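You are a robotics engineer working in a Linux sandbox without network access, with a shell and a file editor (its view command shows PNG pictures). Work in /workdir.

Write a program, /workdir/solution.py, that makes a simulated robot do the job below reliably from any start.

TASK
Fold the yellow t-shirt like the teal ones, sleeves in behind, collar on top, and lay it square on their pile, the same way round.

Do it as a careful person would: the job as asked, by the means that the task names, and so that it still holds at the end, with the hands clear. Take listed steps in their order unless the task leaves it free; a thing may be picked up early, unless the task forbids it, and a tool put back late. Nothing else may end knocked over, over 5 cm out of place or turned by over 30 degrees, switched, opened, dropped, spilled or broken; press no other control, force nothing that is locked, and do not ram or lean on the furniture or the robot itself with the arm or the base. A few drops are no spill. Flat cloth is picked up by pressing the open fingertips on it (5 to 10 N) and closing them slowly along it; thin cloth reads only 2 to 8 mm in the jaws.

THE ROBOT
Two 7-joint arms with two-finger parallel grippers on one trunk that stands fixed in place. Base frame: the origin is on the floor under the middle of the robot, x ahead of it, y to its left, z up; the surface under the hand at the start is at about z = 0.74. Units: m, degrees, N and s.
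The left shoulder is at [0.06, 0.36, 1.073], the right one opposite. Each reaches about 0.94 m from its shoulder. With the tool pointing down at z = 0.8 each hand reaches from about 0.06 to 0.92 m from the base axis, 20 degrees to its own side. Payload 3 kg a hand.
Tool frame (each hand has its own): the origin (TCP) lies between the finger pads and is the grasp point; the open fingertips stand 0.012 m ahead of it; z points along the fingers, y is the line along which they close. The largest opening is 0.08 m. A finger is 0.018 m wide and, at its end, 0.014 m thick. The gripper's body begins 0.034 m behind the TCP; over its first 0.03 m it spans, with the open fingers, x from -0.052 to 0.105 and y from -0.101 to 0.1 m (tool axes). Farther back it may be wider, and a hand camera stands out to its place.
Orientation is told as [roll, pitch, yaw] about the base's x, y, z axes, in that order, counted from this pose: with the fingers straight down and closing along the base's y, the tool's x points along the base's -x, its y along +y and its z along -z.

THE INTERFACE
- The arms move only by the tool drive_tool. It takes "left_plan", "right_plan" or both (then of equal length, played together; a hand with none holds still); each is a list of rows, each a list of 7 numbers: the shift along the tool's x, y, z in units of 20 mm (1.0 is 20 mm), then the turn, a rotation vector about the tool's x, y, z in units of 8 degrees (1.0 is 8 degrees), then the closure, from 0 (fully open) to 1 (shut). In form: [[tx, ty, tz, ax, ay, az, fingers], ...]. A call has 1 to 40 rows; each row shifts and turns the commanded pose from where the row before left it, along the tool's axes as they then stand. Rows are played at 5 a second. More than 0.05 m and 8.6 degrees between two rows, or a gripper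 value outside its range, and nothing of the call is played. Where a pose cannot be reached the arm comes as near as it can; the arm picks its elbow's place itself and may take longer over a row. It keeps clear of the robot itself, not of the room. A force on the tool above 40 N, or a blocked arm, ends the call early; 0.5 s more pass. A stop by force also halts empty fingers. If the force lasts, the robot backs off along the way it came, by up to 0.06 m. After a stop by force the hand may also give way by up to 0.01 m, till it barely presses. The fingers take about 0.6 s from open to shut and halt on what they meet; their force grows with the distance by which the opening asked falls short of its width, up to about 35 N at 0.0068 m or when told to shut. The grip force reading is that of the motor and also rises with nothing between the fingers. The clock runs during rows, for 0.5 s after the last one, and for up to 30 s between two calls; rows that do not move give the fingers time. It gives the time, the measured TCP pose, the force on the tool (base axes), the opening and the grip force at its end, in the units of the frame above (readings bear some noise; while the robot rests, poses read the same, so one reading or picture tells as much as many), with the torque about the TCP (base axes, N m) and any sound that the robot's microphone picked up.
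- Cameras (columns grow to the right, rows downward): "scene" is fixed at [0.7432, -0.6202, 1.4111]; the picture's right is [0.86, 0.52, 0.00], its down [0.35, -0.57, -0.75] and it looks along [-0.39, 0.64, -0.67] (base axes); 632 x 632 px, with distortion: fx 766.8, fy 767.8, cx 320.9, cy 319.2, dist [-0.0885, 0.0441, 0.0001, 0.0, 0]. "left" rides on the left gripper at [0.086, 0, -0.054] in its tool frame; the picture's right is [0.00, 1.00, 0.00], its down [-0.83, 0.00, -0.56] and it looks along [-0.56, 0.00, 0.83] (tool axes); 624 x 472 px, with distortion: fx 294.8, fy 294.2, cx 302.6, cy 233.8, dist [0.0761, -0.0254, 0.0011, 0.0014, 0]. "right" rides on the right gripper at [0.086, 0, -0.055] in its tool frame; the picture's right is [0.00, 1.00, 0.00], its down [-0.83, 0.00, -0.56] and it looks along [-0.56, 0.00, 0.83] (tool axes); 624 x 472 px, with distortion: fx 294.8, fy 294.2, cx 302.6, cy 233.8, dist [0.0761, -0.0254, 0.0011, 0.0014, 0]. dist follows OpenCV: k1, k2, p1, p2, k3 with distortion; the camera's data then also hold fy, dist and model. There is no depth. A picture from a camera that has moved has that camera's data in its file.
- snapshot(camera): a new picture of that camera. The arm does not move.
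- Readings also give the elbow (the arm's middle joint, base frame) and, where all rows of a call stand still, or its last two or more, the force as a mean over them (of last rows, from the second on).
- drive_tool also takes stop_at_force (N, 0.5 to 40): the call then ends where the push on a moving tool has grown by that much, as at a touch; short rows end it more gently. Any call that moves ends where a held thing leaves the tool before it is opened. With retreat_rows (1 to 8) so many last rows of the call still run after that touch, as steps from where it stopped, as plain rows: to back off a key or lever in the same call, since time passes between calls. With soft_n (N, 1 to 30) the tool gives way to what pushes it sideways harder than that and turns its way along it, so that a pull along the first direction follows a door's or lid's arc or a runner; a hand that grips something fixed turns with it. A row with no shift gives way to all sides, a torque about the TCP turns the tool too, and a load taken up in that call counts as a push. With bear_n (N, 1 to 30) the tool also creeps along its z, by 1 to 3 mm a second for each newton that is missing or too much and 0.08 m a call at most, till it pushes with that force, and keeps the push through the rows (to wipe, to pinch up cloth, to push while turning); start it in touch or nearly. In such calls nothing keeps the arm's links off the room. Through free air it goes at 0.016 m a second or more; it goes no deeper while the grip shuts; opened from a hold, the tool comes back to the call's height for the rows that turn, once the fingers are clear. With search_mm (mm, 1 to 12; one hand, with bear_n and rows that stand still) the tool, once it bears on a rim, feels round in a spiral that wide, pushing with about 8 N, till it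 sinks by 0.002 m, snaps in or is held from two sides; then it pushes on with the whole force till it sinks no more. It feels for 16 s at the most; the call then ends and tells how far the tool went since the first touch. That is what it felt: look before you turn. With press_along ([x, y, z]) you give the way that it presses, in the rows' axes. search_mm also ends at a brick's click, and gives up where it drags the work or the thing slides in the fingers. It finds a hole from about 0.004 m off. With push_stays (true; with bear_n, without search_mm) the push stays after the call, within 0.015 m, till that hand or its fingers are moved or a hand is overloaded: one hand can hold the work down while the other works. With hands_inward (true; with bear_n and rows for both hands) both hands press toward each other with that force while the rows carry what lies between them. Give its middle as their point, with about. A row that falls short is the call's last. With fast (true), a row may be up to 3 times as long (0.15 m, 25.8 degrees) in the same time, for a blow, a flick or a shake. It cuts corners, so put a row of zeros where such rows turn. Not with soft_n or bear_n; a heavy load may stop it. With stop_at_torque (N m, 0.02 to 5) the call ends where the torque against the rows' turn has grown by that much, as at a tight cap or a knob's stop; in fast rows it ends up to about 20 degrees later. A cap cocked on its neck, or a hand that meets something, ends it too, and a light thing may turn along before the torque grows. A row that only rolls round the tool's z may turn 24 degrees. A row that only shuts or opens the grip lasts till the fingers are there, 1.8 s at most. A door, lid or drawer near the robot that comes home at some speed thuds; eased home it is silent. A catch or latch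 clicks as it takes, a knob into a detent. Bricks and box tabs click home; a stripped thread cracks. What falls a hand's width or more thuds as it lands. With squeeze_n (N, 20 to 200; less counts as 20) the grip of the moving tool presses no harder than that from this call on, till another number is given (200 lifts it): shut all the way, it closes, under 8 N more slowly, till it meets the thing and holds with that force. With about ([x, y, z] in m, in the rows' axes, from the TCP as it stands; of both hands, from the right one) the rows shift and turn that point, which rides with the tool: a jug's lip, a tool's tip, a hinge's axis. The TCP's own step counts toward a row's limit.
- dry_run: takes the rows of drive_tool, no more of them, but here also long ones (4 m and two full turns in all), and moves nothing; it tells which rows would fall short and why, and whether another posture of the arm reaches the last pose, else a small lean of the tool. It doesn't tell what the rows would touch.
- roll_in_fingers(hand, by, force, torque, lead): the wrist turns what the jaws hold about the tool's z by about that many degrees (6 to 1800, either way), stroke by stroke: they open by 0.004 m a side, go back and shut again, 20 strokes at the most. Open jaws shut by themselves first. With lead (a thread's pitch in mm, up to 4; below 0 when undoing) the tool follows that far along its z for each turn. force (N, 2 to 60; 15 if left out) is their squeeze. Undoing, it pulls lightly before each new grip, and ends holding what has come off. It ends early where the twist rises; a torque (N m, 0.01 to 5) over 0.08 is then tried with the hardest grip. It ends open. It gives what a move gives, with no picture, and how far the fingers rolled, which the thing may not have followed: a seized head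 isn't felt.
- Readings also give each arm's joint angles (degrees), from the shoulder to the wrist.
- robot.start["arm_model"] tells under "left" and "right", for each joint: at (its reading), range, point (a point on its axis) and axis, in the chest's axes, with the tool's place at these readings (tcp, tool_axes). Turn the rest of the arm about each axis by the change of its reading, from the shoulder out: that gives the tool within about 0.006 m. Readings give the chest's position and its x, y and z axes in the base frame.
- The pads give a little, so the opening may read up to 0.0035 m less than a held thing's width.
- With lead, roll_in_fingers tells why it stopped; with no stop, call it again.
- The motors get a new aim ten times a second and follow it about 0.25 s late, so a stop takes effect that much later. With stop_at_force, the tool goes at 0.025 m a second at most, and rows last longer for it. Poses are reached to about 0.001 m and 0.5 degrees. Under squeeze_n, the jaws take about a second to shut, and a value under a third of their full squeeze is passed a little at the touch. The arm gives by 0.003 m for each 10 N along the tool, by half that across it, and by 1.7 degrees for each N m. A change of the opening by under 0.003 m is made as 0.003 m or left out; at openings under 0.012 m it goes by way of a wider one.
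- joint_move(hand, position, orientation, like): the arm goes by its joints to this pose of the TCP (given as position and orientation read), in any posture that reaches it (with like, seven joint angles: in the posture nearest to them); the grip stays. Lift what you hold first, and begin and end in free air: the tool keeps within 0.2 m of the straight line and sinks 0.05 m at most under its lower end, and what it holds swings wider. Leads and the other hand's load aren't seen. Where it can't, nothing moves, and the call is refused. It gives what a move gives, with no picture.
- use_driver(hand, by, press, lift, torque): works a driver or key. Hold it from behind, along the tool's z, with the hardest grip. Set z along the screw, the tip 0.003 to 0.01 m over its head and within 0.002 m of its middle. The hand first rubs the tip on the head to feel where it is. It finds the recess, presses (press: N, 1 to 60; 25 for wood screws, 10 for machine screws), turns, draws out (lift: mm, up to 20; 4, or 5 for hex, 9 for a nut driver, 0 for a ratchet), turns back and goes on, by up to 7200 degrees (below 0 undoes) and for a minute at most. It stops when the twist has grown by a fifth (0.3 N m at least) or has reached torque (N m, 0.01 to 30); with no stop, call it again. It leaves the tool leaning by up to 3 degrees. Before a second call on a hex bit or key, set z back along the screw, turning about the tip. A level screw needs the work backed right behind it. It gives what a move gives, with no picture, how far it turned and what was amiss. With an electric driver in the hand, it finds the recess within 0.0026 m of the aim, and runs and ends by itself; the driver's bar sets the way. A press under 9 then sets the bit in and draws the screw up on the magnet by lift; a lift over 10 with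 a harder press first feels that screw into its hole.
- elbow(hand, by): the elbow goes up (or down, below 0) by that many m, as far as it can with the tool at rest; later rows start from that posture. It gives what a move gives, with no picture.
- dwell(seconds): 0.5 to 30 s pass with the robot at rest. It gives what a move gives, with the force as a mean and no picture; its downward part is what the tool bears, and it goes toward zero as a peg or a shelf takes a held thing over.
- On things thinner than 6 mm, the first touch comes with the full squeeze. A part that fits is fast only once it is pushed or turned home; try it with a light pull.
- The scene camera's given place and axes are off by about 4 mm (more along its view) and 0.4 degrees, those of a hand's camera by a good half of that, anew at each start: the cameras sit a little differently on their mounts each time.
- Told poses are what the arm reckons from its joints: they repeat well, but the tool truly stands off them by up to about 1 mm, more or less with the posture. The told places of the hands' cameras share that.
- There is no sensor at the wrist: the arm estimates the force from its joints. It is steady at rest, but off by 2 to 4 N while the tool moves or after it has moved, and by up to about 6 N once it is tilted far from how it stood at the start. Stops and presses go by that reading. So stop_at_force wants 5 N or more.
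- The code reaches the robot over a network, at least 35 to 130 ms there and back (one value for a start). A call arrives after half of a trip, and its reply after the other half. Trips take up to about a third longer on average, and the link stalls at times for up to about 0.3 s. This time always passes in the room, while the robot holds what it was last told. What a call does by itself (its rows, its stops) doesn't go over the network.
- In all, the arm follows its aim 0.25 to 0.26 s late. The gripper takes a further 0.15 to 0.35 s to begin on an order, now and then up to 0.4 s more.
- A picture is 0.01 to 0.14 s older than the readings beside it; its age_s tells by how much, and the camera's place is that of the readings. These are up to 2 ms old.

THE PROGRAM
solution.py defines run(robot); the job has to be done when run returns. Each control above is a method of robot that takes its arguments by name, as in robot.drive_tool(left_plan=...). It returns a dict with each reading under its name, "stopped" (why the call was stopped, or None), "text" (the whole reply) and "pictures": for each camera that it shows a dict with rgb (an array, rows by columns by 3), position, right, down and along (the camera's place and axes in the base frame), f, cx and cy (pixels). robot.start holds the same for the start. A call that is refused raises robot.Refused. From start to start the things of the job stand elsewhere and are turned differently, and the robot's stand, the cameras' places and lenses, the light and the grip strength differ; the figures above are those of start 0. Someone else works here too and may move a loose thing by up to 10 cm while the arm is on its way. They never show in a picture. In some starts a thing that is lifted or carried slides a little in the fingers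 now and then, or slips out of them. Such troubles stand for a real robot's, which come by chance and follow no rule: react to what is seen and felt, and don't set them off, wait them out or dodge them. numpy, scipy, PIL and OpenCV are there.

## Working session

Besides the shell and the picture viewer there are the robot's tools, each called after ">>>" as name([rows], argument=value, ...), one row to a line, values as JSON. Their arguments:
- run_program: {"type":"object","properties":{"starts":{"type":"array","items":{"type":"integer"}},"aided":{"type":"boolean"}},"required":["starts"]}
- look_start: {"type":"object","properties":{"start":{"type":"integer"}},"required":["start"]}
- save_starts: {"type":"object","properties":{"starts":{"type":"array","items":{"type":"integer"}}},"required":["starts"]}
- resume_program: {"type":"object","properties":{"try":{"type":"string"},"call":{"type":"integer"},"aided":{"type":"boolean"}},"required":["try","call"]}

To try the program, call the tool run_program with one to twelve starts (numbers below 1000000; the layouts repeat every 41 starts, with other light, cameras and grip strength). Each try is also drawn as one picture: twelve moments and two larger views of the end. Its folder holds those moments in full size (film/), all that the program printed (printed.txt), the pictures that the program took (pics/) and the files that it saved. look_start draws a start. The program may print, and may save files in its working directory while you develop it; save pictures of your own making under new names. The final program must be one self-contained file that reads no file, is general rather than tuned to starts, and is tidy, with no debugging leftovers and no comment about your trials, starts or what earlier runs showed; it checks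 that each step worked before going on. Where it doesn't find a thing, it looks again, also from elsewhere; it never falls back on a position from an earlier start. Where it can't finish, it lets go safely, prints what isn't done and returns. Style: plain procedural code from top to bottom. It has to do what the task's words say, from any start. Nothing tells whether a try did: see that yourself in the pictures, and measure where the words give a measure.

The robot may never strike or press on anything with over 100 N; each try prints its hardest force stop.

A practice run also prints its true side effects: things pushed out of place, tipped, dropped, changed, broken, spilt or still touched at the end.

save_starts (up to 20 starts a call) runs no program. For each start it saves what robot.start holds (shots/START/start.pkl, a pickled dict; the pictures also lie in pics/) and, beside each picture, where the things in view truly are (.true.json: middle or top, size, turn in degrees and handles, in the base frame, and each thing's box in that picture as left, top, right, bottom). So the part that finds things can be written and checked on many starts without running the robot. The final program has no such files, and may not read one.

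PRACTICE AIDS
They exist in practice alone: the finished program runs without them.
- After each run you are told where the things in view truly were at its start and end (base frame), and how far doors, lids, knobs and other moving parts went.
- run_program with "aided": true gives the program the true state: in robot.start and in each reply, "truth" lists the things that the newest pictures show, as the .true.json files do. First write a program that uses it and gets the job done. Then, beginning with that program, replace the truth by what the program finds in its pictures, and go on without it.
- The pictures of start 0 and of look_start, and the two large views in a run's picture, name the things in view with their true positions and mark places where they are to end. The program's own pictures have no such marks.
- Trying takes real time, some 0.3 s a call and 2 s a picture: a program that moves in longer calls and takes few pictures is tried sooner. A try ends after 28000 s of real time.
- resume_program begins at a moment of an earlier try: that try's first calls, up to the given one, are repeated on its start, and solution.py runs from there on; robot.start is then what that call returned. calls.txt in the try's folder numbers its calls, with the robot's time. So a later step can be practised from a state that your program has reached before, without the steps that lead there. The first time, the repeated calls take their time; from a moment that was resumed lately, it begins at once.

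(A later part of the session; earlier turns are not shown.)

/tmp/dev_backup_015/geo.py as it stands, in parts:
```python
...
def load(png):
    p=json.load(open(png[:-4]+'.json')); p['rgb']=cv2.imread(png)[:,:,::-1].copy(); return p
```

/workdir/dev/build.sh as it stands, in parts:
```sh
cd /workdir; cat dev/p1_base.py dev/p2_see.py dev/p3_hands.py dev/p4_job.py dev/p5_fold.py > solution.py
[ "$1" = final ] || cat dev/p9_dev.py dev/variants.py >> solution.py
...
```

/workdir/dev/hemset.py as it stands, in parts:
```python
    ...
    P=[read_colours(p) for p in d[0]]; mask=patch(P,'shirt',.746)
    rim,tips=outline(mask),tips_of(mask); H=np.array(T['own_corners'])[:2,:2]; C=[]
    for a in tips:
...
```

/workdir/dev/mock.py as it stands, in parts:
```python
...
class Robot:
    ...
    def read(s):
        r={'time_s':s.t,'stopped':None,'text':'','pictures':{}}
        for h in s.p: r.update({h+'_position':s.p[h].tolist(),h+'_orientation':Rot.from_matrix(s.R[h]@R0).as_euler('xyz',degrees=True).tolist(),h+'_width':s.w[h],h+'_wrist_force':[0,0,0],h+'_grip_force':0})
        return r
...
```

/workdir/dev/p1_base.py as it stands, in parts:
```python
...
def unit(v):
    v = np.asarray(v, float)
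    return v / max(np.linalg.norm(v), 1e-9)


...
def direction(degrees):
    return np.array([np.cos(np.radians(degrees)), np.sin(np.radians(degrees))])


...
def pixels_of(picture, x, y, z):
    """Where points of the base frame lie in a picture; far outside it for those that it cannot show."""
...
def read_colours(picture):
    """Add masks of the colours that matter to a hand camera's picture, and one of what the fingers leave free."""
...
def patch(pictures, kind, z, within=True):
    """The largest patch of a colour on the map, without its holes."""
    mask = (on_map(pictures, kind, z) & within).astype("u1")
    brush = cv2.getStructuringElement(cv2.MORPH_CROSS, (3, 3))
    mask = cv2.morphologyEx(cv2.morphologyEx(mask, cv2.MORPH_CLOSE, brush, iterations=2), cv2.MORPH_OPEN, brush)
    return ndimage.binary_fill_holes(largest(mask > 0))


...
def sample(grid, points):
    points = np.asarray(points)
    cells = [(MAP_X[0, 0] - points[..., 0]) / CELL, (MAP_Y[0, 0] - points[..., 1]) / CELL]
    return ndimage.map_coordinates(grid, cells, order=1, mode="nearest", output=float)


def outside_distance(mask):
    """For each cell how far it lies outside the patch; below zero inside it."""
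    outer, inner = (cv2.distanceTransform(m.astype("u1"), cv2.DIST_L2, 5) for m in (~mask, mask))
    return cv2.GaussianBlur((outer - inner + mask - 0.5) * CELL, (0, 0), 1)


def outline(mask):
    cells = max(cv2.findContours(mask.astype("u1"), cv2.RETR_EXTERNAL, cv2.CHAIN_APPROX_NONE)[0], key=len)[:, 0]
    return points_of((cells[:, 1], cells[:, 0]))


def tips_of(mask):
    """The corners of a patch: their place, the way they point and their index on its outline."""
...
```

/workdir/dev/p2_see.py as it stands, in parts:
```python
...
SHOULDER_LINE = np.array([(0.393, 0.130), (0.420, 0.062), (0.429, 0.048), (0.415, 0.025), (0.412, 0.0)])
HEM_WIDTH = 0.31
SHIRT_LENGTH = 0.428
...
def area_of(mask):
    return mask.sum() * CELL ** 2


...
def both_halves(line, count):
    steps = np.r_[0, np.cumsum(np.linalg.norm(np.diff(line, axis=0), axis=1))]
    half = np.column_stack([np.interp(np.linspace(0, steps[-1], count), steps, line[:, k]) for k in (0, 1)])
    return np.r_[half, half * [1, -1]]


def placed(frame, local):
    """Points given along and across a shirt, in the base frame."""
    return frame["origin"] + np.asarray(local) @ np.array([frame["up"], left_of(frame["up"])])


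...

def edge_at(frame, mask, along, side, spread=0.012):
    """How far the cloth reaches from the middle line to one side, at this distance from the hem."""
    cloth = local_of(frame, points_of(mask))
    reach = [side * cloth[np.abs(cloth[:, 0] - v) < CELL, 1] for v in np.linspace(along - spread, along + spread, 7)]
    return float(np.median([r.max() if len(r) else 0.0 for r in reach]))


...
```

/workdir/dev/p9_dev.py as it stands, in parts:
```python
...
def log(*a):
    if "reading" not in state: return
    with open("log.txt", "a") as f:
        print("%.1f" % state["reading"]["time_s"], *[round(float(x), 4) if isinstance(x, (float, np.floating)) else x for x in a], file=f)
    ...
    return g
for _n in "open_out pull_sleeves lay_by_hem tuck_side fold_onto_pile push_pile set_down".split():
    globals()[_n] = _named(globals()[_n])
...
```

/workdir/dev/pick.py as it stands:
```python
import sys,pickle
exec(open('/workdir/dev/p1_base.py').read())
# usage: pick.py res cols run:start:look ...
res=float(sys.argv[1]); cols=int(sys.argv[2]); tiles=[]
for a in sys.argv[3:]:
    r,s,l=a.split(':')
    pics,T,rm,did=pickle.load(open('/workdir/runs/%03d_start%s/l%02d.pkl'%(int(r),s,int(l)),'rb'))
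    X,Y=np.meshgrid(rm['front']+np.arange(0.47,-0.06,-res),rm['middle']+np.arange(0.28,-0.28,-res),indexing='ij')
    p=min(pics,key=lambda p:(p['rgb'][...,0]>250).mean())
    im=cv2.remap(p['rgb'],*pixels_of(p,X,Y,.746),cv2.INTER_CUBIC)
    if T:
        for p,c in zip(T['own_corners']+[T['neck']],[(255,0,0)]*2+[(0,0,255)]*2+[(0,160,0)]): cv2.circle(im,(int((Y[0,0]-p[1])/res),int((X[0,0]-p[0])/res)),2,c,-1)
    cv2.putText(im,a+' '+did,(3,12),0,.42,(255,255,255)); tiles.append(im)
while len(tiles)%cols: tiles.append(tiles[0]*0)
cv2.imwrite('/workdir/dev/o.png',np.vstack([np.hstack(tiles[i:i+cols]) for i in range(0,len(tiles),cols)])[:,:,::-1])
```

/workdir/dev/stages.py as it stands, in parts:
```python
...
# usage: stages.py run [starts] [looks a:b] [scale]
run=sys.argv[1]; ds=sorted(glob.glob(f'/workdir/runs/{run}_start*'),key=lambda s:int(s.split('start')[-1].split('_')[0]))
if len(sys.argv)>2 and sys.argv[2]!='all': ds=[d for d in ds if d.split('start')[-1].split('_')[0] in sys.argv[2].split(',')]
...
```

View /workdir/dev/o.png

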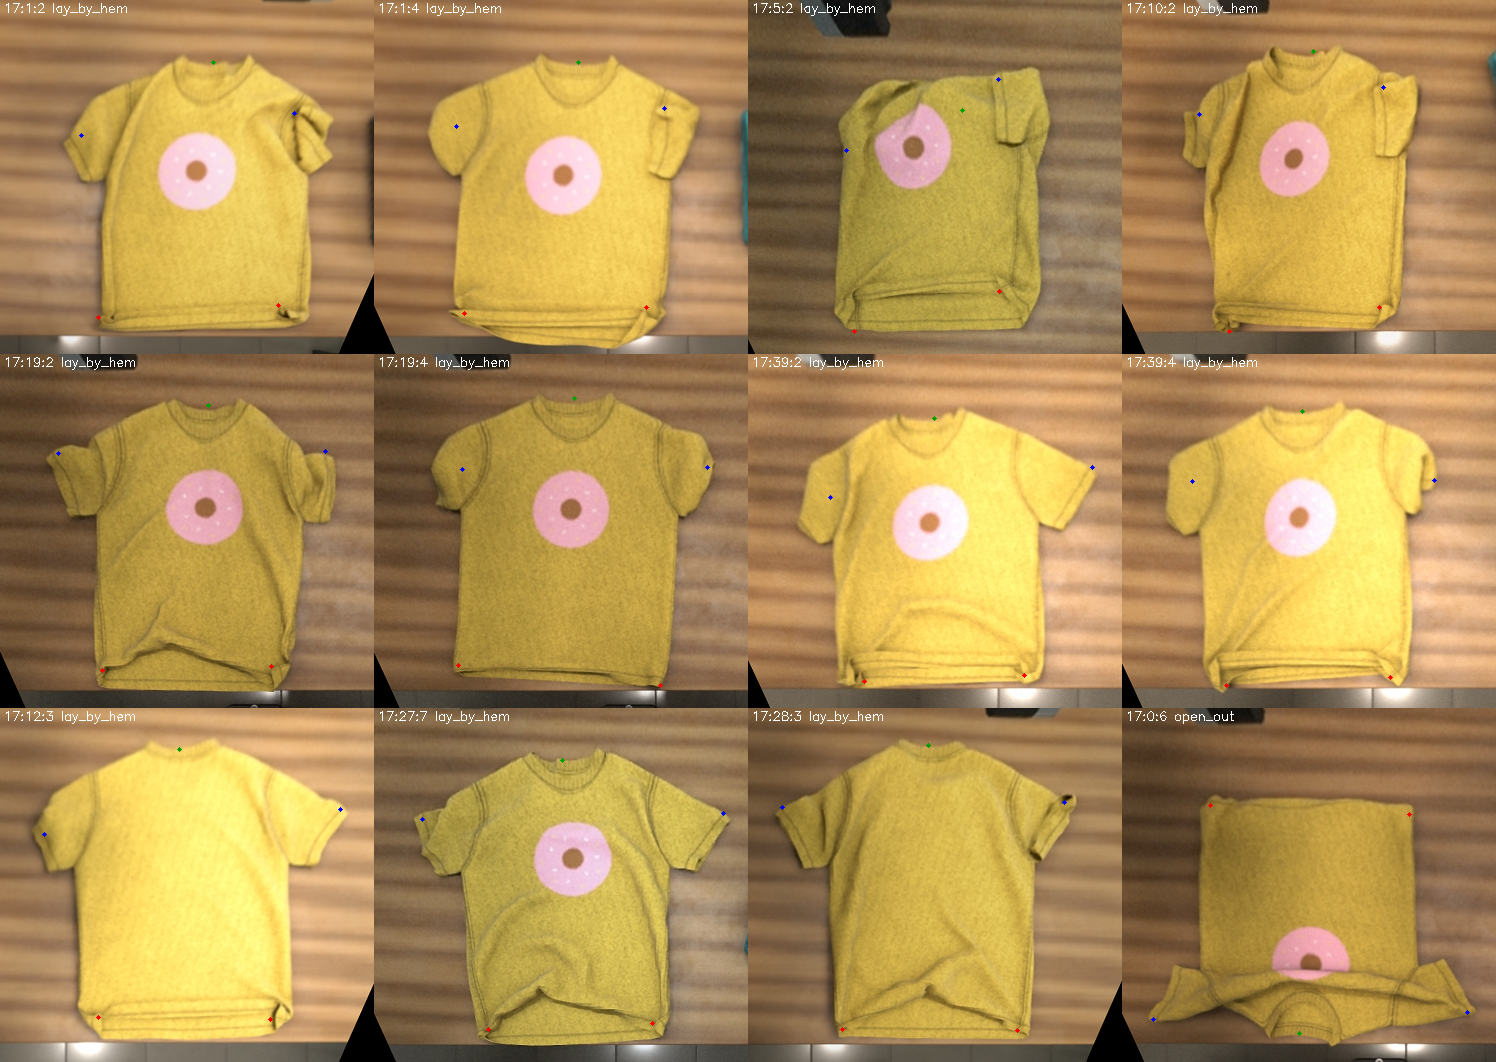

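```bash
cd /workdir && ls runs/014_start0 runs/013_start10 runs/012_start12 runs/011_start1 runs/016_start28 runs/009_start0| grep -v "^$" | tr '\n' ' '; python3 dev/pick.py 0.0015 4 16:28:3 16:28:4 16:28:5 16:39:4; cp dev/o.png /tmp/a.png; python3 - <<'E'
import pickle,cv2,numpy as np,glob
a=cv2.imread('/tmp/a.png')
p=pickle.load(open('/workdir/runs/016_start28/packet00.pkl','rb'))[0][0]['rgb'][:,:,::-1]
s=cv2.imread('/workdir/runs/017_start1/pics/061_scene.png'); s2=cv2.imread('/workdir/runs/017_start1/pics/100_scene.png')
b=np.hstack([p[:,50:-50],cv2.resize(s,(472,472)),cv2.resize(s2,(472,472))]); b=np.pad(b,((0,0),(0,max(0,a.shape[1]-b.shape[1])),(0,0)))[:,:a.shape[1]]
cv2.imwrite('/workdir/dev/o.png',np.vstack([a,b]))
E
```

```text
runs/009_start0: calls.txt film film.png l00.pkl l01.pkl l02.pkl l03.pkl l04.pkl l05.pkl log.txt pics printed.txt solution.py runs/011_start1: calls.txt film film.png log.txt pics printed.txt solution.py runs/012_start12: calls.txt film film.png log.txt pics printed.txt solution.py runs/013_start10: calls.txt film film.png l00.pkl l01.pkl l02.pkl l03.pkl log.txt pics printed.txt solution.py runs/014_start0: calls.txt film film.png log.txt pics printed.txt solution.py runs/016_start28: calls.txt film film.png l00.pkl l01.pkl l02.pkl l03.pkl l04.pkl l05.pkl l06.pkl log.txt packet00.pkl pics printed.txt solution.py 
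```

View /workdir/dev/o.png

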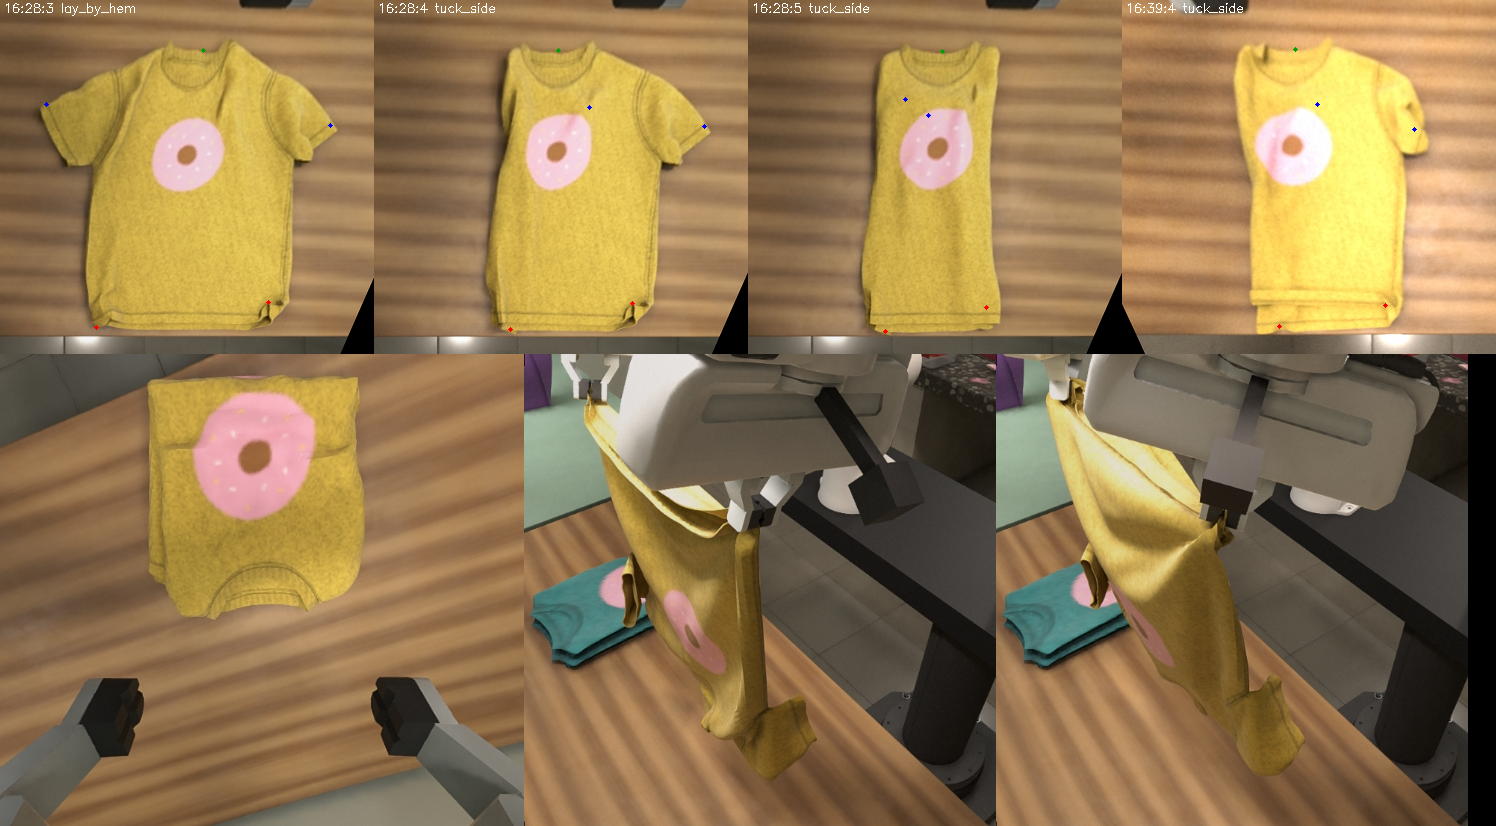

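```bash
cd /workdir && sed -n 1,42p runs/017_start1/log.txt | cut -c1-190; grep -B8 "trouble" runs/017_start26/log.txt | cut -c1-190;  grep -B2 "trouble" runs/017_start{0,5}/log.txt -h | cut -c1-190; grep -h -B3 "== pull_sl" runs/017_*/log.txt | grep "flat 0"
```

```text
2.3     8 fast l [0.36  0.151 1.15 ] [ -0. -15.  -0.] w80.1 F[ 1. -0. -1.] r [ 0.401 -0.42   1.149] [ 0. -0. -0.] w80.1 F[ 2.  2. -0.] 
5.5     5 fast l [0.379 0.5   1.121] [-0. -0.  0.] w80.1 F[ 0. -0. -2.] r [ 0.742 -0.341  1.025] [ -0. -18.   0.] w80.1 F[-0.  4. -2.] 
7.9     5 fast l [0.576 0.191 1.17 ] [ 0. -8.  0.] w80.1 F[ 1. -1. -0.] r [ 0.575 -0.148  1.17 ] [-0. -7.  0.] w80.1 F[-2.  2. -2.] 
7.9 LOOK 0 (0.813, 0.24)
7.9 area 0.0329 None None []
7.9 == open_out
10.1     4 fast l [0.38  0.502 1.118] [-0.  0. -1.] w80.1 F[ 1.  0. -0.] 
13.1     7 fast r [0.648 0.123 0.782] [-64.  -0.  -0.] w18.7 F[-0.  2. -1.] 
14.7     1 stop_at_force r [0.649 0.125 0.758] [-64.   0.   0.] w18.7 F[0. 2. 0.] 
18.6     11 bear_n r [0.65  0.125 0.756] [-64.   0.   0.] w2.2 F[-1.  1.  9.] 
27.5     40 r [0.582 0.217 1.111] [90.  6.  6.] w2.2 F[0. 1. 1.] 
30.5     12 r [ 0.58  -0.178  0.818] [90. -0. -0.] w2.2 F[-2.  2. -1.] 
32.7     4 fast l [0.62  0.244 1.041] [ -0. -20.  -0.] w80.1 F[ 1. -1. -0.] 
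35.4     6 fast l [0.562 0.244 0.784] [-69.  -0.   0.] w40.0 F[-1.  0.  0.] 
37.0     1 stop_at_force l [0.563 0.245 0.758] [-70.  -0.  -0.] w40.0 F[ 1. -0.  0.] 
43.4     16 bear_n l [0.564 0.245 0.755] [-70.   0.  -0.] w3.3 F[ 1. -1.  6.] 
45.8     9 l [0.703 0.231 1.096] [-90.  -0.  -0.] w3.3 F[-0. -1.  0.] r [ 0.701 -0.183  1.101] [90. -0. -0.] w2.2 F[-1.  1. -1.] 
47.2     1 stop_at_force l [0.701 0.247 1.099] [-90.  -0.  -0.] w3.3 F[ 0. -2.  1.] r [ 0.701 -0.203  1.099] [90.  0.  0.] w2.2 F[-1.  3. -0.] 
51.0     15 l [0.503 0.243 0.774] [-90.   0.  -0.] w3.3 F[-1. -0.  0.] r [ 0.501 -0.199  0.777] [90. -0. -0.] w2.2 F[-1.  3. -1.] 
52.6     3 l [0.503 0.244 0.823] [-90.   0.   0.] w35.2 F[ 0. -1.  1.] r [ 0.501 -0.2    0.826] [90. -0. -0.] w35.2 F[-0.  2.  0.] 
54.5     6 fast l [0.576 0.193 1.171] [ 0. -8. -0.] w80.1 F[-0. -1.  0.] r [ 0.574 -0.147  1.171] [ 0. -8.  0.] w79.2 F[-1.  2. -1.] 
54.5 LOOK 1 (0.768, 0.64)
54.5 area 0.0935 None 0.0909 ['open']
54.5 == lay_by_hem
57.6     8 fast l [0.494 0.248 0.761] [15.  0.  0.] w29.7 F[ 0. -1.  1.] r [0.74  0.106 0.761] [76.  7. 19.] w29.7 F[2. 1. 1.] 
61.0     14 bear_n l [0.498 0.234 0.756] [15.  0. -0.] w4.2 F[0. 2. 7.] r [0.728 0.113 0.757] [75.  7. 19.] w3.1 F[3. 1. 9.] 
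65.4     19 l [0.701 0.145 1.197] [-90.  14.  -4.] w3.7 F[-0.  0.  0.] r [ 0.702 -0.102  1.194] [60. 13.  5.] w3.1 F[ 1.  0. -0.] 
66.8     2 stop_at_force l [0.701 0.166 1.199] [-90.  14.  -5.] w3.7 F[ 0. -2.  1.] r [ 0.701 -0.121  1.2  ] [60. 14.  5.] w3.1 F[0. 2. 0.] 
71.1     17 fast l [0.7   0.158 1.242] [-90.  14.  -5.] w2.4 F[ 0. -1.  0.] r [ 0.701 -0.114  1.241] [60. 14.  6.] w2.9 F[ 0.  2. -1.] 
77.4     27 l [0.483 0.162 0.766] [-135.    0.   -0.] w2.2 F[ 0. -2.  1.] r [ 0.481 -0.115  0.767] [105.   0.   0.] w3.1 F[2. 3. 1.] 
79.1     3 l [0.482 0.162 0.815] [-135.    0.   -0.] w35.2 F[ 0. -1. -1.] r [ 0.48  -0.115  0.816] [105.   0.   0.] w35.0 F[0. 2. 1.] 
81.5     8 fast l [0.578 0.193 1.169] [-0. -8. -0.] w80.1 F[ 0. -1. -0.] r [ 0.578 -0.148  1.17 ] [ 0. -8.  0.] w79.6 F[-0.  1. -1.] 
81.5 LOOK 2 (0.771, 0.82)
81.5 strip [0.677 0.879 7.192 6.431] 0.3016
81.5 flat 0 [0.639 0.509 1.946 0.943 0.   ] [0.256 0.025]
81.5 flat 1 [0.516 0.371 1.653 0.885 4.505] [0.254 0.021]
81.5 area 0.1229 [0.692 0.018] 0.042 ['open', 'hem']
81.5 == pull_sleeves
84.3     7 fast l [0.741 0.184 0.764] [ 0. -0.  0.] w29.7 F[-1. -0.  0.] r [ 0.773 -0.166  0.764] [ 0. -0. -0.] w30.6 F[-1.  2.  1.] 
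87.6     14 bear_n l [0.743 0.17  0.756] [0. 0. 0.] w3.3 F[0. 0. 8.] r [ 0.774 -0.151  0.758] [ 0.  0. -0.] w4.0 F[0. 1. 8.] 
88.6     2 l [0.768 0.175 0.813] [-0. -0. -0.] w3.3 F[ 0. -1. -0.] r [ 0.768 -0.144  0.813] [-0.  0.  0.] w4.0 F[ 0.  2. -1.] 
91.8     2 stop_at_force l [0.77  0.226 0.818] [0. 0. 0.] w3.3 F[ 0. -4.  0.] r [ 0.77  -0.193  0.818] [ 0. -0. -0.] w3.5 F[ 1.  3. -0.] 
22.3     12 bear_n r [ 0.526 -0.056  0.757] [126.   0.   0.] w4.5 F[-2.  0.  8.] 
30.4     37 r [ 0.44  -0.29   0.819] [90.  0.  0.] w3.7 F[-1. -1.  1.] 
32.0     5 fast l [0.479 0.129 1.041] [  0. -20.   0.] w80.0 F[-2.  0.  1.] 
33.9     5 fast l [0.369 0.041 0.785] [-26.   0.  -0.] w40.0 F[-1. -1.  2.] 
35.6     1 stop_at_force l [0.368 0.042 0.758] [-26.  -0.   0.] w40.0 F[ 2. -0. -0.] 
41.2     16 bear_n l [0.369 0.041 0.755] [-26.   0.   0.] w4.7 F[ 1. -1.  8.] 
44.1     11 l [0.561 0.166 1.095] [-90.  -0.  -0.] w4.5 F[ 1. -3. -1.] r [ 0.56  -0.164  1.1  ] [90. -0. -0.] w3.7 F[-2. -0.  1.] 
46.7     2 stop_at_force l [0.56  0.216 1.099] [-90.  -0.  -0.] w4.3 F[ 1. -2. -1.] r [ 0.56  -0.216  1.1  ] [90.  0. -0.] w0.0 F[-1.  1.  1.] stopped in row 2 (right hand): the held thing l
46.7 trouble stopped in row 2 (right hand): the held thing left the tool; the commanded pose is now the measured one
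143.3 == lay_by_hem
148.7     11 fast l [ 0.562 -0.192  0.776] [-123.    0.   -0.] w29.9 F[ 0. -1.  0.] r [ 0.378 -0.231  0.762] [-33.  -0.  -0.] w30.2 F[-0. -0.  1.] 
148.7 trouble a hand fell short
--
144.0     1 stop_at_force r [ 0.379 -0.073  0.758] [40.  0. -0.] w39.6 F[ 1. -1.  2.] 
147.7     16 bear_n r [ 0.379 -0.073  0.755] [40.  0. -0.] w5.1 F[0. 0. 2.] stopped in row 13 (right hand): the held thing left the tool; the commanded pose is now the measured one
147.7 trouble stopped in row 13 (right hand): the held thing left the tool; the commanded pose is now the measured one
182.4 flat 0 [1.485 1.887 5.014 1.354 0.   ] [ 0.197 -0.01 ]
81.5 flat 0 [0.639 0.509 1.946 0.943 0.   ] [0.256 0.025]
123.8 flat 0 [0.364 0.295 0.967 0.122 0.   ] [0.249 0.012]
124.6 flat 0 [1.038 0.716 1.9   0.437 0.   ] [0.26  0.025]
131.7 flat 0 [0.506 0.474 0.481 0.348 0.   ] [ 0.267 -0.006]
177.0 flat 0 [0.432 0.297 0.591 0.095 0.   ] [0.254 0.001]
240.6 flat 0 [0.466 0.399 0.572 0.494 0.   ] [ 0.264 -0.007]
85.4 flat 0 [0.309 0.288 0.507 0.696 0.   ] [0.26  0.007]
126.0 flat 0 [0.352 0.286 0.605 0.661 0.   ] [0.256 0.008]
80.2 flat 0 [0.853 1.086 3.774 1.351 0.   ] [0.311 0.023]
```

```bash
cd /workdir && cat > dev/lines.py <<'E'
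import sys,glob,pickle
exec(open('/workdir/dev/p1_base.py').read())
run=sys.argv[1]; n=sys.argv[2]; tiles=[]; res=0.0012
for d in sorted(glob.glob(f'/workdir/runs/{run}_start*'),key=lambda s:int(s.split('start')[-1])):
  for f in glob.glob(d+f'/line{n}.pkl'):
    pics,T,rm,held=pickle.load(open(f,'rb'))
    line=patch([read_colours(pics[0])],'shirt',.748); end=max(tips_of(line),key=lambda t:np.linalg.norm(t['at']-held))['at']
    c=end+0.09*unit(held-end)
    X,Y=np.meshgrid(c[0]+np.arange(0.12,-0.12,-res),c[1]+np.arange(0.14,-0.14,-res),indexing='ij')
    im=cv2.remap(pics[0]['rgb'],*pixels_of(pics[0],X,Y,.748),cv2.INTER_CUBIC)
    T=[t for t in T or [] if t['name'][0]=='y']
    px=lambda p:(int((Y[0,0]-p[1])/res),int((X[0,0]-p[0])/res))
    if T:
        for p,c in zip(T[0]['own_corners'],[(255,0,0),(255,0,255),(0,0,255),(0,255,255)]): cv2.circle(im,px(p),3,c,-1)
    cv2.circle(im,px(end),4,(255,255,255),1)
    cv2.putText(im,d.split('start')[-1]+f[-7:-4],(3,12),0,.42,(255,255,255)); tiles.append(im)
cols=6
while len(tiles)%cols: tiles.append(tiles[0]*0)
cv2.imwrite('/workdir/dev/o.png',np.vstack([np.hstack(tiles[i:i+cols]) for i in range(0,len(tiles),cols)])[:,:,::-1])
E
python3 dev/lines.py 017 00
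```

```text
(no output)
```

View /workdir/dev/o.png

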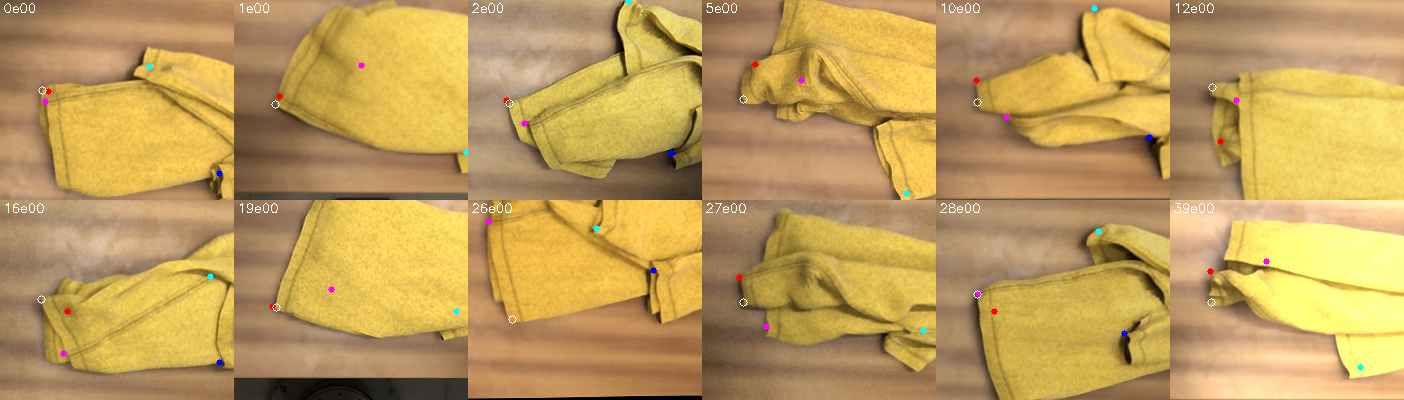

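```bash
cd /workdir && python3 - <<'E'
import glob,re
for f in sorted(glob.glob('runs/01[367]_start*/log.txt')):
    L=open(f).read().split('\n')
    for i,l in enumerate(L):
        if '== lay_by_hem' in l or '== tuck' in l:
            out=[]
            for m in L[i+1:]:
                if 'LOOK' in m: out.append(m.split('(')[0].split(' ',1)[1]); break
                w=re.findall(r'w([\d.]+) F\[([^\]]*)\]',m)
                if len(w)==2 and float(w[0][0])<20:
                    out.append('%s/%s'%(w[0][0],w[1][0]))
                    if 'stop_at' in m:
                        p=re.findall(r'[lr] \[([^\]]*)\]',m); out.append('span%.3f Fy%s/%s'%(float(p[0].split()[1])-float(p[1].split()[1]),w[0][1].split()[1],w[1][1].split()[1]))
            print(f[5:-8],l.split()[-1],*out)
E
```

```text
013_start10 tuck_side 5.6/5.2 3.6/4.6 3.6/4.6 LOOK 1 
013_start10 tuck_side 3.6/4.8 4.8/3.6 4.8/3.6 LOOK 2 
016_start0 lay_by_hem 2.6/2.3 2.6/2.3 2.6/2.3 span0.289 Fy-0./-1. 2.6/2.3 LOOK 9 
016_start0 lay_by_hem 2.3/1.6 2.3/1.6 2.3/1.6 span0.288 Fy-1./-1. 2.1/1.6 LOOK 10 
016_start10 lay_by_hem 2.2/2.8 2.2/2.8 2.2/2.8 span0.287 Fy-2./2. 2.2/2.4 LOOK 3 
016_start10 lay_by_hem 4.0/4.2 4.0/4.2 4.0/4.4 span0.282 Fy-4./5. 3.6/4.4 LOOK 4 
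016_start10 lay_by_hem 2.8/3.6 2.8/3.6 2.8/3.6 span0.287 Fy-4./3. 2.8/3.4 LOOK 5 
016_start19 lay_by_hem 3.6/4.8 2.2/3.4 2.2/3.4 span0.287 Fy-2./1. 2.2/2.9 LOOK 3 
016_start19 lay_by_hem 2.2/4.1 2.2/2.9 2.2/2.9 span0.268 Fy-2./2. 1.9/2.6 LOOK 4 
016_start19 lay_by_hem 2.9/3.6 2.6/3.4 2.6/3.1 span0.288 Fy-1./1. 2.4/2.6 LOOK 5 
016_start27 lay_by_hem LOOK 5 
016_start27 lay_by_hem LOOK 6 
016_start27 lay_by_hem LOOK 7 
016_start28 lay_by_hem 5.2/4.3 2.4/2.7 2.4/2.6 span0.260 Fy-1./2. 2.3/2.4 LOOK 3 
016_start28 tuck_side 3.7/5.3 3.7/3.4 LOOK 4 
016_start28 tuck_side 5.3/4.6 4.5/3.6 LOOK 5 
016_start39 lay_by_hem 4.3/2.1 3.9/2.1 3.9/2.1 span0.286 Fy-2./2. 3.6/2.1 LOOK 3 
016_start39 tuck_side 4.8/3.3 4.3/3.0 LOOK 4 
016_start39 lay_by_hem 3.2/4.0 3.2/3.6 3.2/3.6 span0.288 Fy-1./0. 2.5/3.2 LOOK 7 
016_start5 lay_by_hem 5.3/2.4 5.1/2.2 4.8/2.2 span0.288 Fy-2./1. 4.8/2.2 LOOK 3 
017_start0 lay_by_hem LOOK 3 
017_start0 lay_by_hem 3.4/3.4 1.8/3.4 1.8/3.4 span0.234 Fy-4./3. 1.8/3.1 LOOK 4 
017_start1 lay_by_hem 4.2/3.1 3.7/3.1 3.7/3.1 span0.287 Fy-2./2. 2.4/2.9 2.2/3.1 LOOK 2 
017_start1 lay_by_hem 3.3/3.3 3.3/3.3 3.3/3.3 span0.288 Fy-2./2. 3.1/3.3 2.9/3.1 LOOK 4 
017_start10 lay_by_hem 5.2/4.8 2.4/3.2 2.4/3.2 span0.264 Fy-4./4. 2.4/3.0 2.4/2.8 LOOK 2 
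017_start12 lay_by_hem 2.8/2.2 2.8/2.0 2.8/2.0 span0.287 Fy-1./3. 2.8/1.7 2.5/1.7 LOOK 3 
017_start19 lay_by_hem 1.9/4.3 1.7/4.3 1.7/4.3 span0.288 Fy0./-0. 1.7/2.9 1.7/2.6 LOOK 2 
017_start19 lay_by_hem 2.2/3.8 2.2/3.8 2.2/3.8 span0.282 Fy-3./1. 1.9/2.2 1.9/2.2 LOOK 4 
017_start27 lay_by_hem LOOK 2 
017_start27 lay_by_hem LOOK 3 
017_start27 lay_by_hem LOOK 4 
017_start27 lay_by_hem 1.9/3.2 1.9/3.2 1.9/3.2 span0.289 Fy-2./1. 1.6/2.9 LOOK 7 
017_start27 lay_by_hem
017_start28 lay_by_hem 2.9/2.3 2.9/2.2 2.9/2.2 span0.287 Fy-2./3. 2.9/2.1 2.9/2.1 LOOK 3 
017_start39 lay_by_hem 5.3/4.2 2.7/4.0 2.7/4.0 span0.289 Fy1./0. 2.5/4.0 2.5/3.7 LOOK 2 
017_start39 lay_by_hem 3.7/3.3 3.7/3.2 3.7/3.2 span0.288 Fy0./0. 3.6/3.2 3.6/3.2 LOOK 4 
017_start5 lay_by_hem 2.6/2.2 2.4/2.2 2.4/2.2 span0.288 Fy-2./-0. 2.4/2.2 LOOK 2 
017_start5 lay_by_hem 2.6/2.9 2.2/2.9 2.2/2.9 span0.265 Fy-2./2. 2.2/2.9 LOOK 4 
```

```bash
cd /workdir && rm -rf /tmp/dev_backup_017 && cp -r dev /tmp/dev_backup_017 && python3 - <<'E'
import re
def sub(f,a,b):
    s=open(f).read(); assert s.count(a)==1,(f,a,s.count(a)); open(f,'w').write(s.replace(a,b))
def fn(f,name,new):
    s=open(f).read(); m=re.search(r'^def %s\(.*?(?=^\n\n\S|\Z)'%name,s,re.S|re.M); assert m,name
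    open(f,'w').write(s[:m.start()]+new.strip('\n')+'\n'+s[m.end():])
open('dev/ed.py','w').write('''import re
def sub(f,a,b):
    f='/workdir/dev/'+f; s=open(f).read(); assert s.count(a)==1,(f,a,s.count(a)); open(f,'w').write(s.replace(a,b))
def fn(f,name,new):
    f='/workdir/dev/'+f; s=open(f).read(); m=re.search(r'^def %s\\(.*?(?=^\\n\\n\\S|\\Z)'%name,s,re.S|re.M); assert m,name
    open(f,'w').write(s[:m.start()]+(new.strip('\\n')+'\\n'+s[m.end():] if new else s[m.end()+2:]))
''')
sub('dev/p2_see.py','def edge_at(','''def fit_shoulders(mask):
    """The frame of a shirt whose collar and shoulders lie flat on its far side, however the rest of it lies."""
    field, line = outside_distance(mask), both_halves(SHOULDER_LINE, 20)
    sleeves, chest = both_halves(SLEEVE_LINE, 20), both_halves(np.array([(0.36, 0.12), (0.26, 0.12), (0.2, 0.0)]), 8)

    def gaps(p):
        frame = {"origin": p[:2] - SHIRT_LENGTH * direction(p[2]), "up": direction(p[2])}
        sleeve = np.minimum(np.abs(sample(field, placed(frame, sleeves))), 0.015)
        return np.r_[sample(field, placed(frame, line)), 0.3 * sleeve, np.maximum(sample(field, placed(frame, chest)), 0)]

    guess = min((np.r_[at, angle] for at in outline(mask)[::4] for angle in range(-48, 49, 8)),
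                key=lambda p: np.square(gaps(p)).sum())
    fit = least_squares(gaps, guess, x_scale=[1, 1, 300])
    up = direction(fit.x[2])
    return {"origin": fit.x[:2] - SHIRT_LENGTH * up, "up": up, "gaps": np.abs(fit.fun)}


def edge_at(''')
sub('dev/p2_see.py','HEM_WIDTH = 0.31','SLEEVE_LINE = np.array([(0.393, 0.132), (0.327, 0.243), (0.243, 0.192)])\nHEM_WIDTH = 0.31')
E
cat > dev/t6.py <<'E'
import sys,glob,pickle,time
exec(open('/workdir/dev/p1_base.py').read()+open('/workdir/dev/p2_see.py').read())
tiles=[];res=0.0045
for f in sorted(glob.glob('/workdir/runs/017_start*/l0[1-9].pkl')):
    pics,T,rm,did=pickle.load(open(f,'rb'))
    if did in('pull_sleeves','set_down'): continue
    pics=[read_colours(p) for p in pics]; m=patch(pics,'shirt',.746); t=time.time(); F=fit_shoulders(m); t=time.time()-t
    X,Y=np.meshgrid(rm['front']+np.arange(0.47,-0.06,-res),rm['middle']+np.arange(0.28,-0.28,-res),indexing='ij')
    im=cv2.remap(pics[0]['rgb'],*pixels_of(pics[0],X,Y,.746),cv2.INTER_CUBIC)
    for p in placed(F,both_halves(SHOULDER_LINE,10)): cv2.circle(im,(int((Y[0,0]-p[1])/res),int((X[0,0]-p[0])/res)),1,(0,0,255),-1)
    e=np.sqrt((F['gaps']**2).mean())*1000
    cv2.putText(im,'%.1f %.1f %.0f'%(e,F['gaps'][:40].mean()*1000,F['gaps'].max()*1000),(3,12),0,.42,(255,255,255)); tiles.append((e,im))
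tiles=[t[1] for t in sorted(tiles,key=lambda t:t[0])]; cols=11; print(t)
while len(tiles)%cols: tiles.append(tiles[0]*0)
cv2.imwrite('/workdir/dev/o.png',np.vstack([np.hstack(tiles[i:i+cols]) for i in range(0,len(tiles),cols)])[:,:,::-1])
E
python3 dev/t6.py
```

```text
0.12144613265991211
```

View /workdir/dev/o.png

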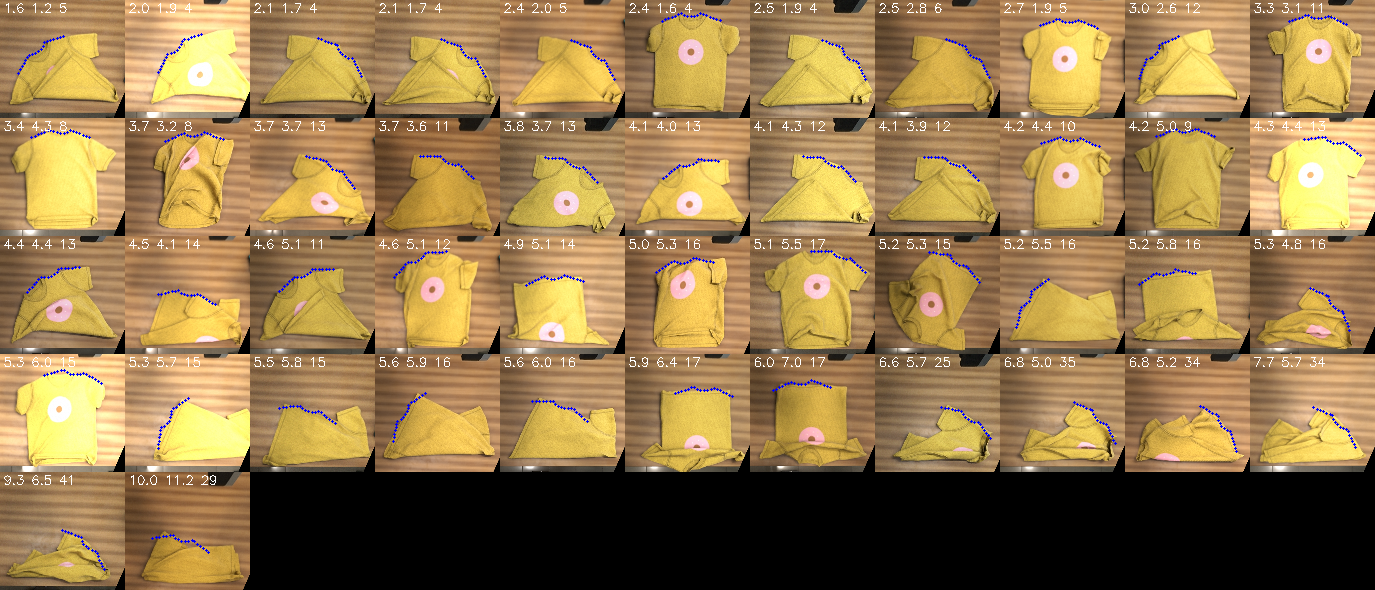

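```bash
cd /workdir && python3 - <<'E'
exec(open('dev/ed.py').read())
fn('p2_see.py','fit_shoulders','''
def fit_shoulders(mask):
    """The frame of a shirt that lies aslant, if both shoulders and the farther sleeve lie flat."""
    field, shoulders = outside_distance(mask), both_halves(SHOULDER_LINE, 20)
    sleeves = dict(zip((1, -1), np.split(both_halves(SLEEVE_LINE, 24), 2)))

    def frame_at(p, side):
        return {"origin": placed({"origin": p[:2], "up": direction(p[2])}, -SLEEVE_LINE[1] * (1, side)), "up": direction(p[2])}

    def gaps(p, side):
        return sample(field, placed(frame_at(p, side), np.r_[shoulders, sleeves[side]]))

    fits = [(least_squares(gaps, [*tip["at"], -35 * side], x_scale=[1, 1, 300], args=[side]), side)
            for tip in tips_of(mask) for side in (1, -1)]
    fits = [(fit.cost, frame_at(fit.x, side)) for fit, side in fits
            if np.abs(fit.fun).mean() < LIM and 15 < -side * fit.x[2] < 60]
    return min(fits, key=lambda fit: fit[0])[1] if fits else None
''')
s=open('dev/t6.py').read()
s=s.replace("F=fit_shoulders(m); t=time.time()-t","LIM=1; fit_shoulders(m); t=time.time()-t\n    for LIM in np.arange(.001,.03,.0007):\n        F=fit_shoulders(m)\n        if F: break")
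s=s.replace("e=np.sqrt((F['gaps']**2).mean())*1000","e=LIM*1000").replace("'%.1f %.1f %.0f'%(e,F['gaps'][:40].mean()*1000,F['gaps'].max()*1000)","'%.1f %.3f'%(e,area_of(m))").replace("    X,Y=","    if not F: continue\n    X,Y=")
open('dev/t6.py','w').write(s)
E
python3 dev/t6.py
```

```text
0.18704843521118164
```

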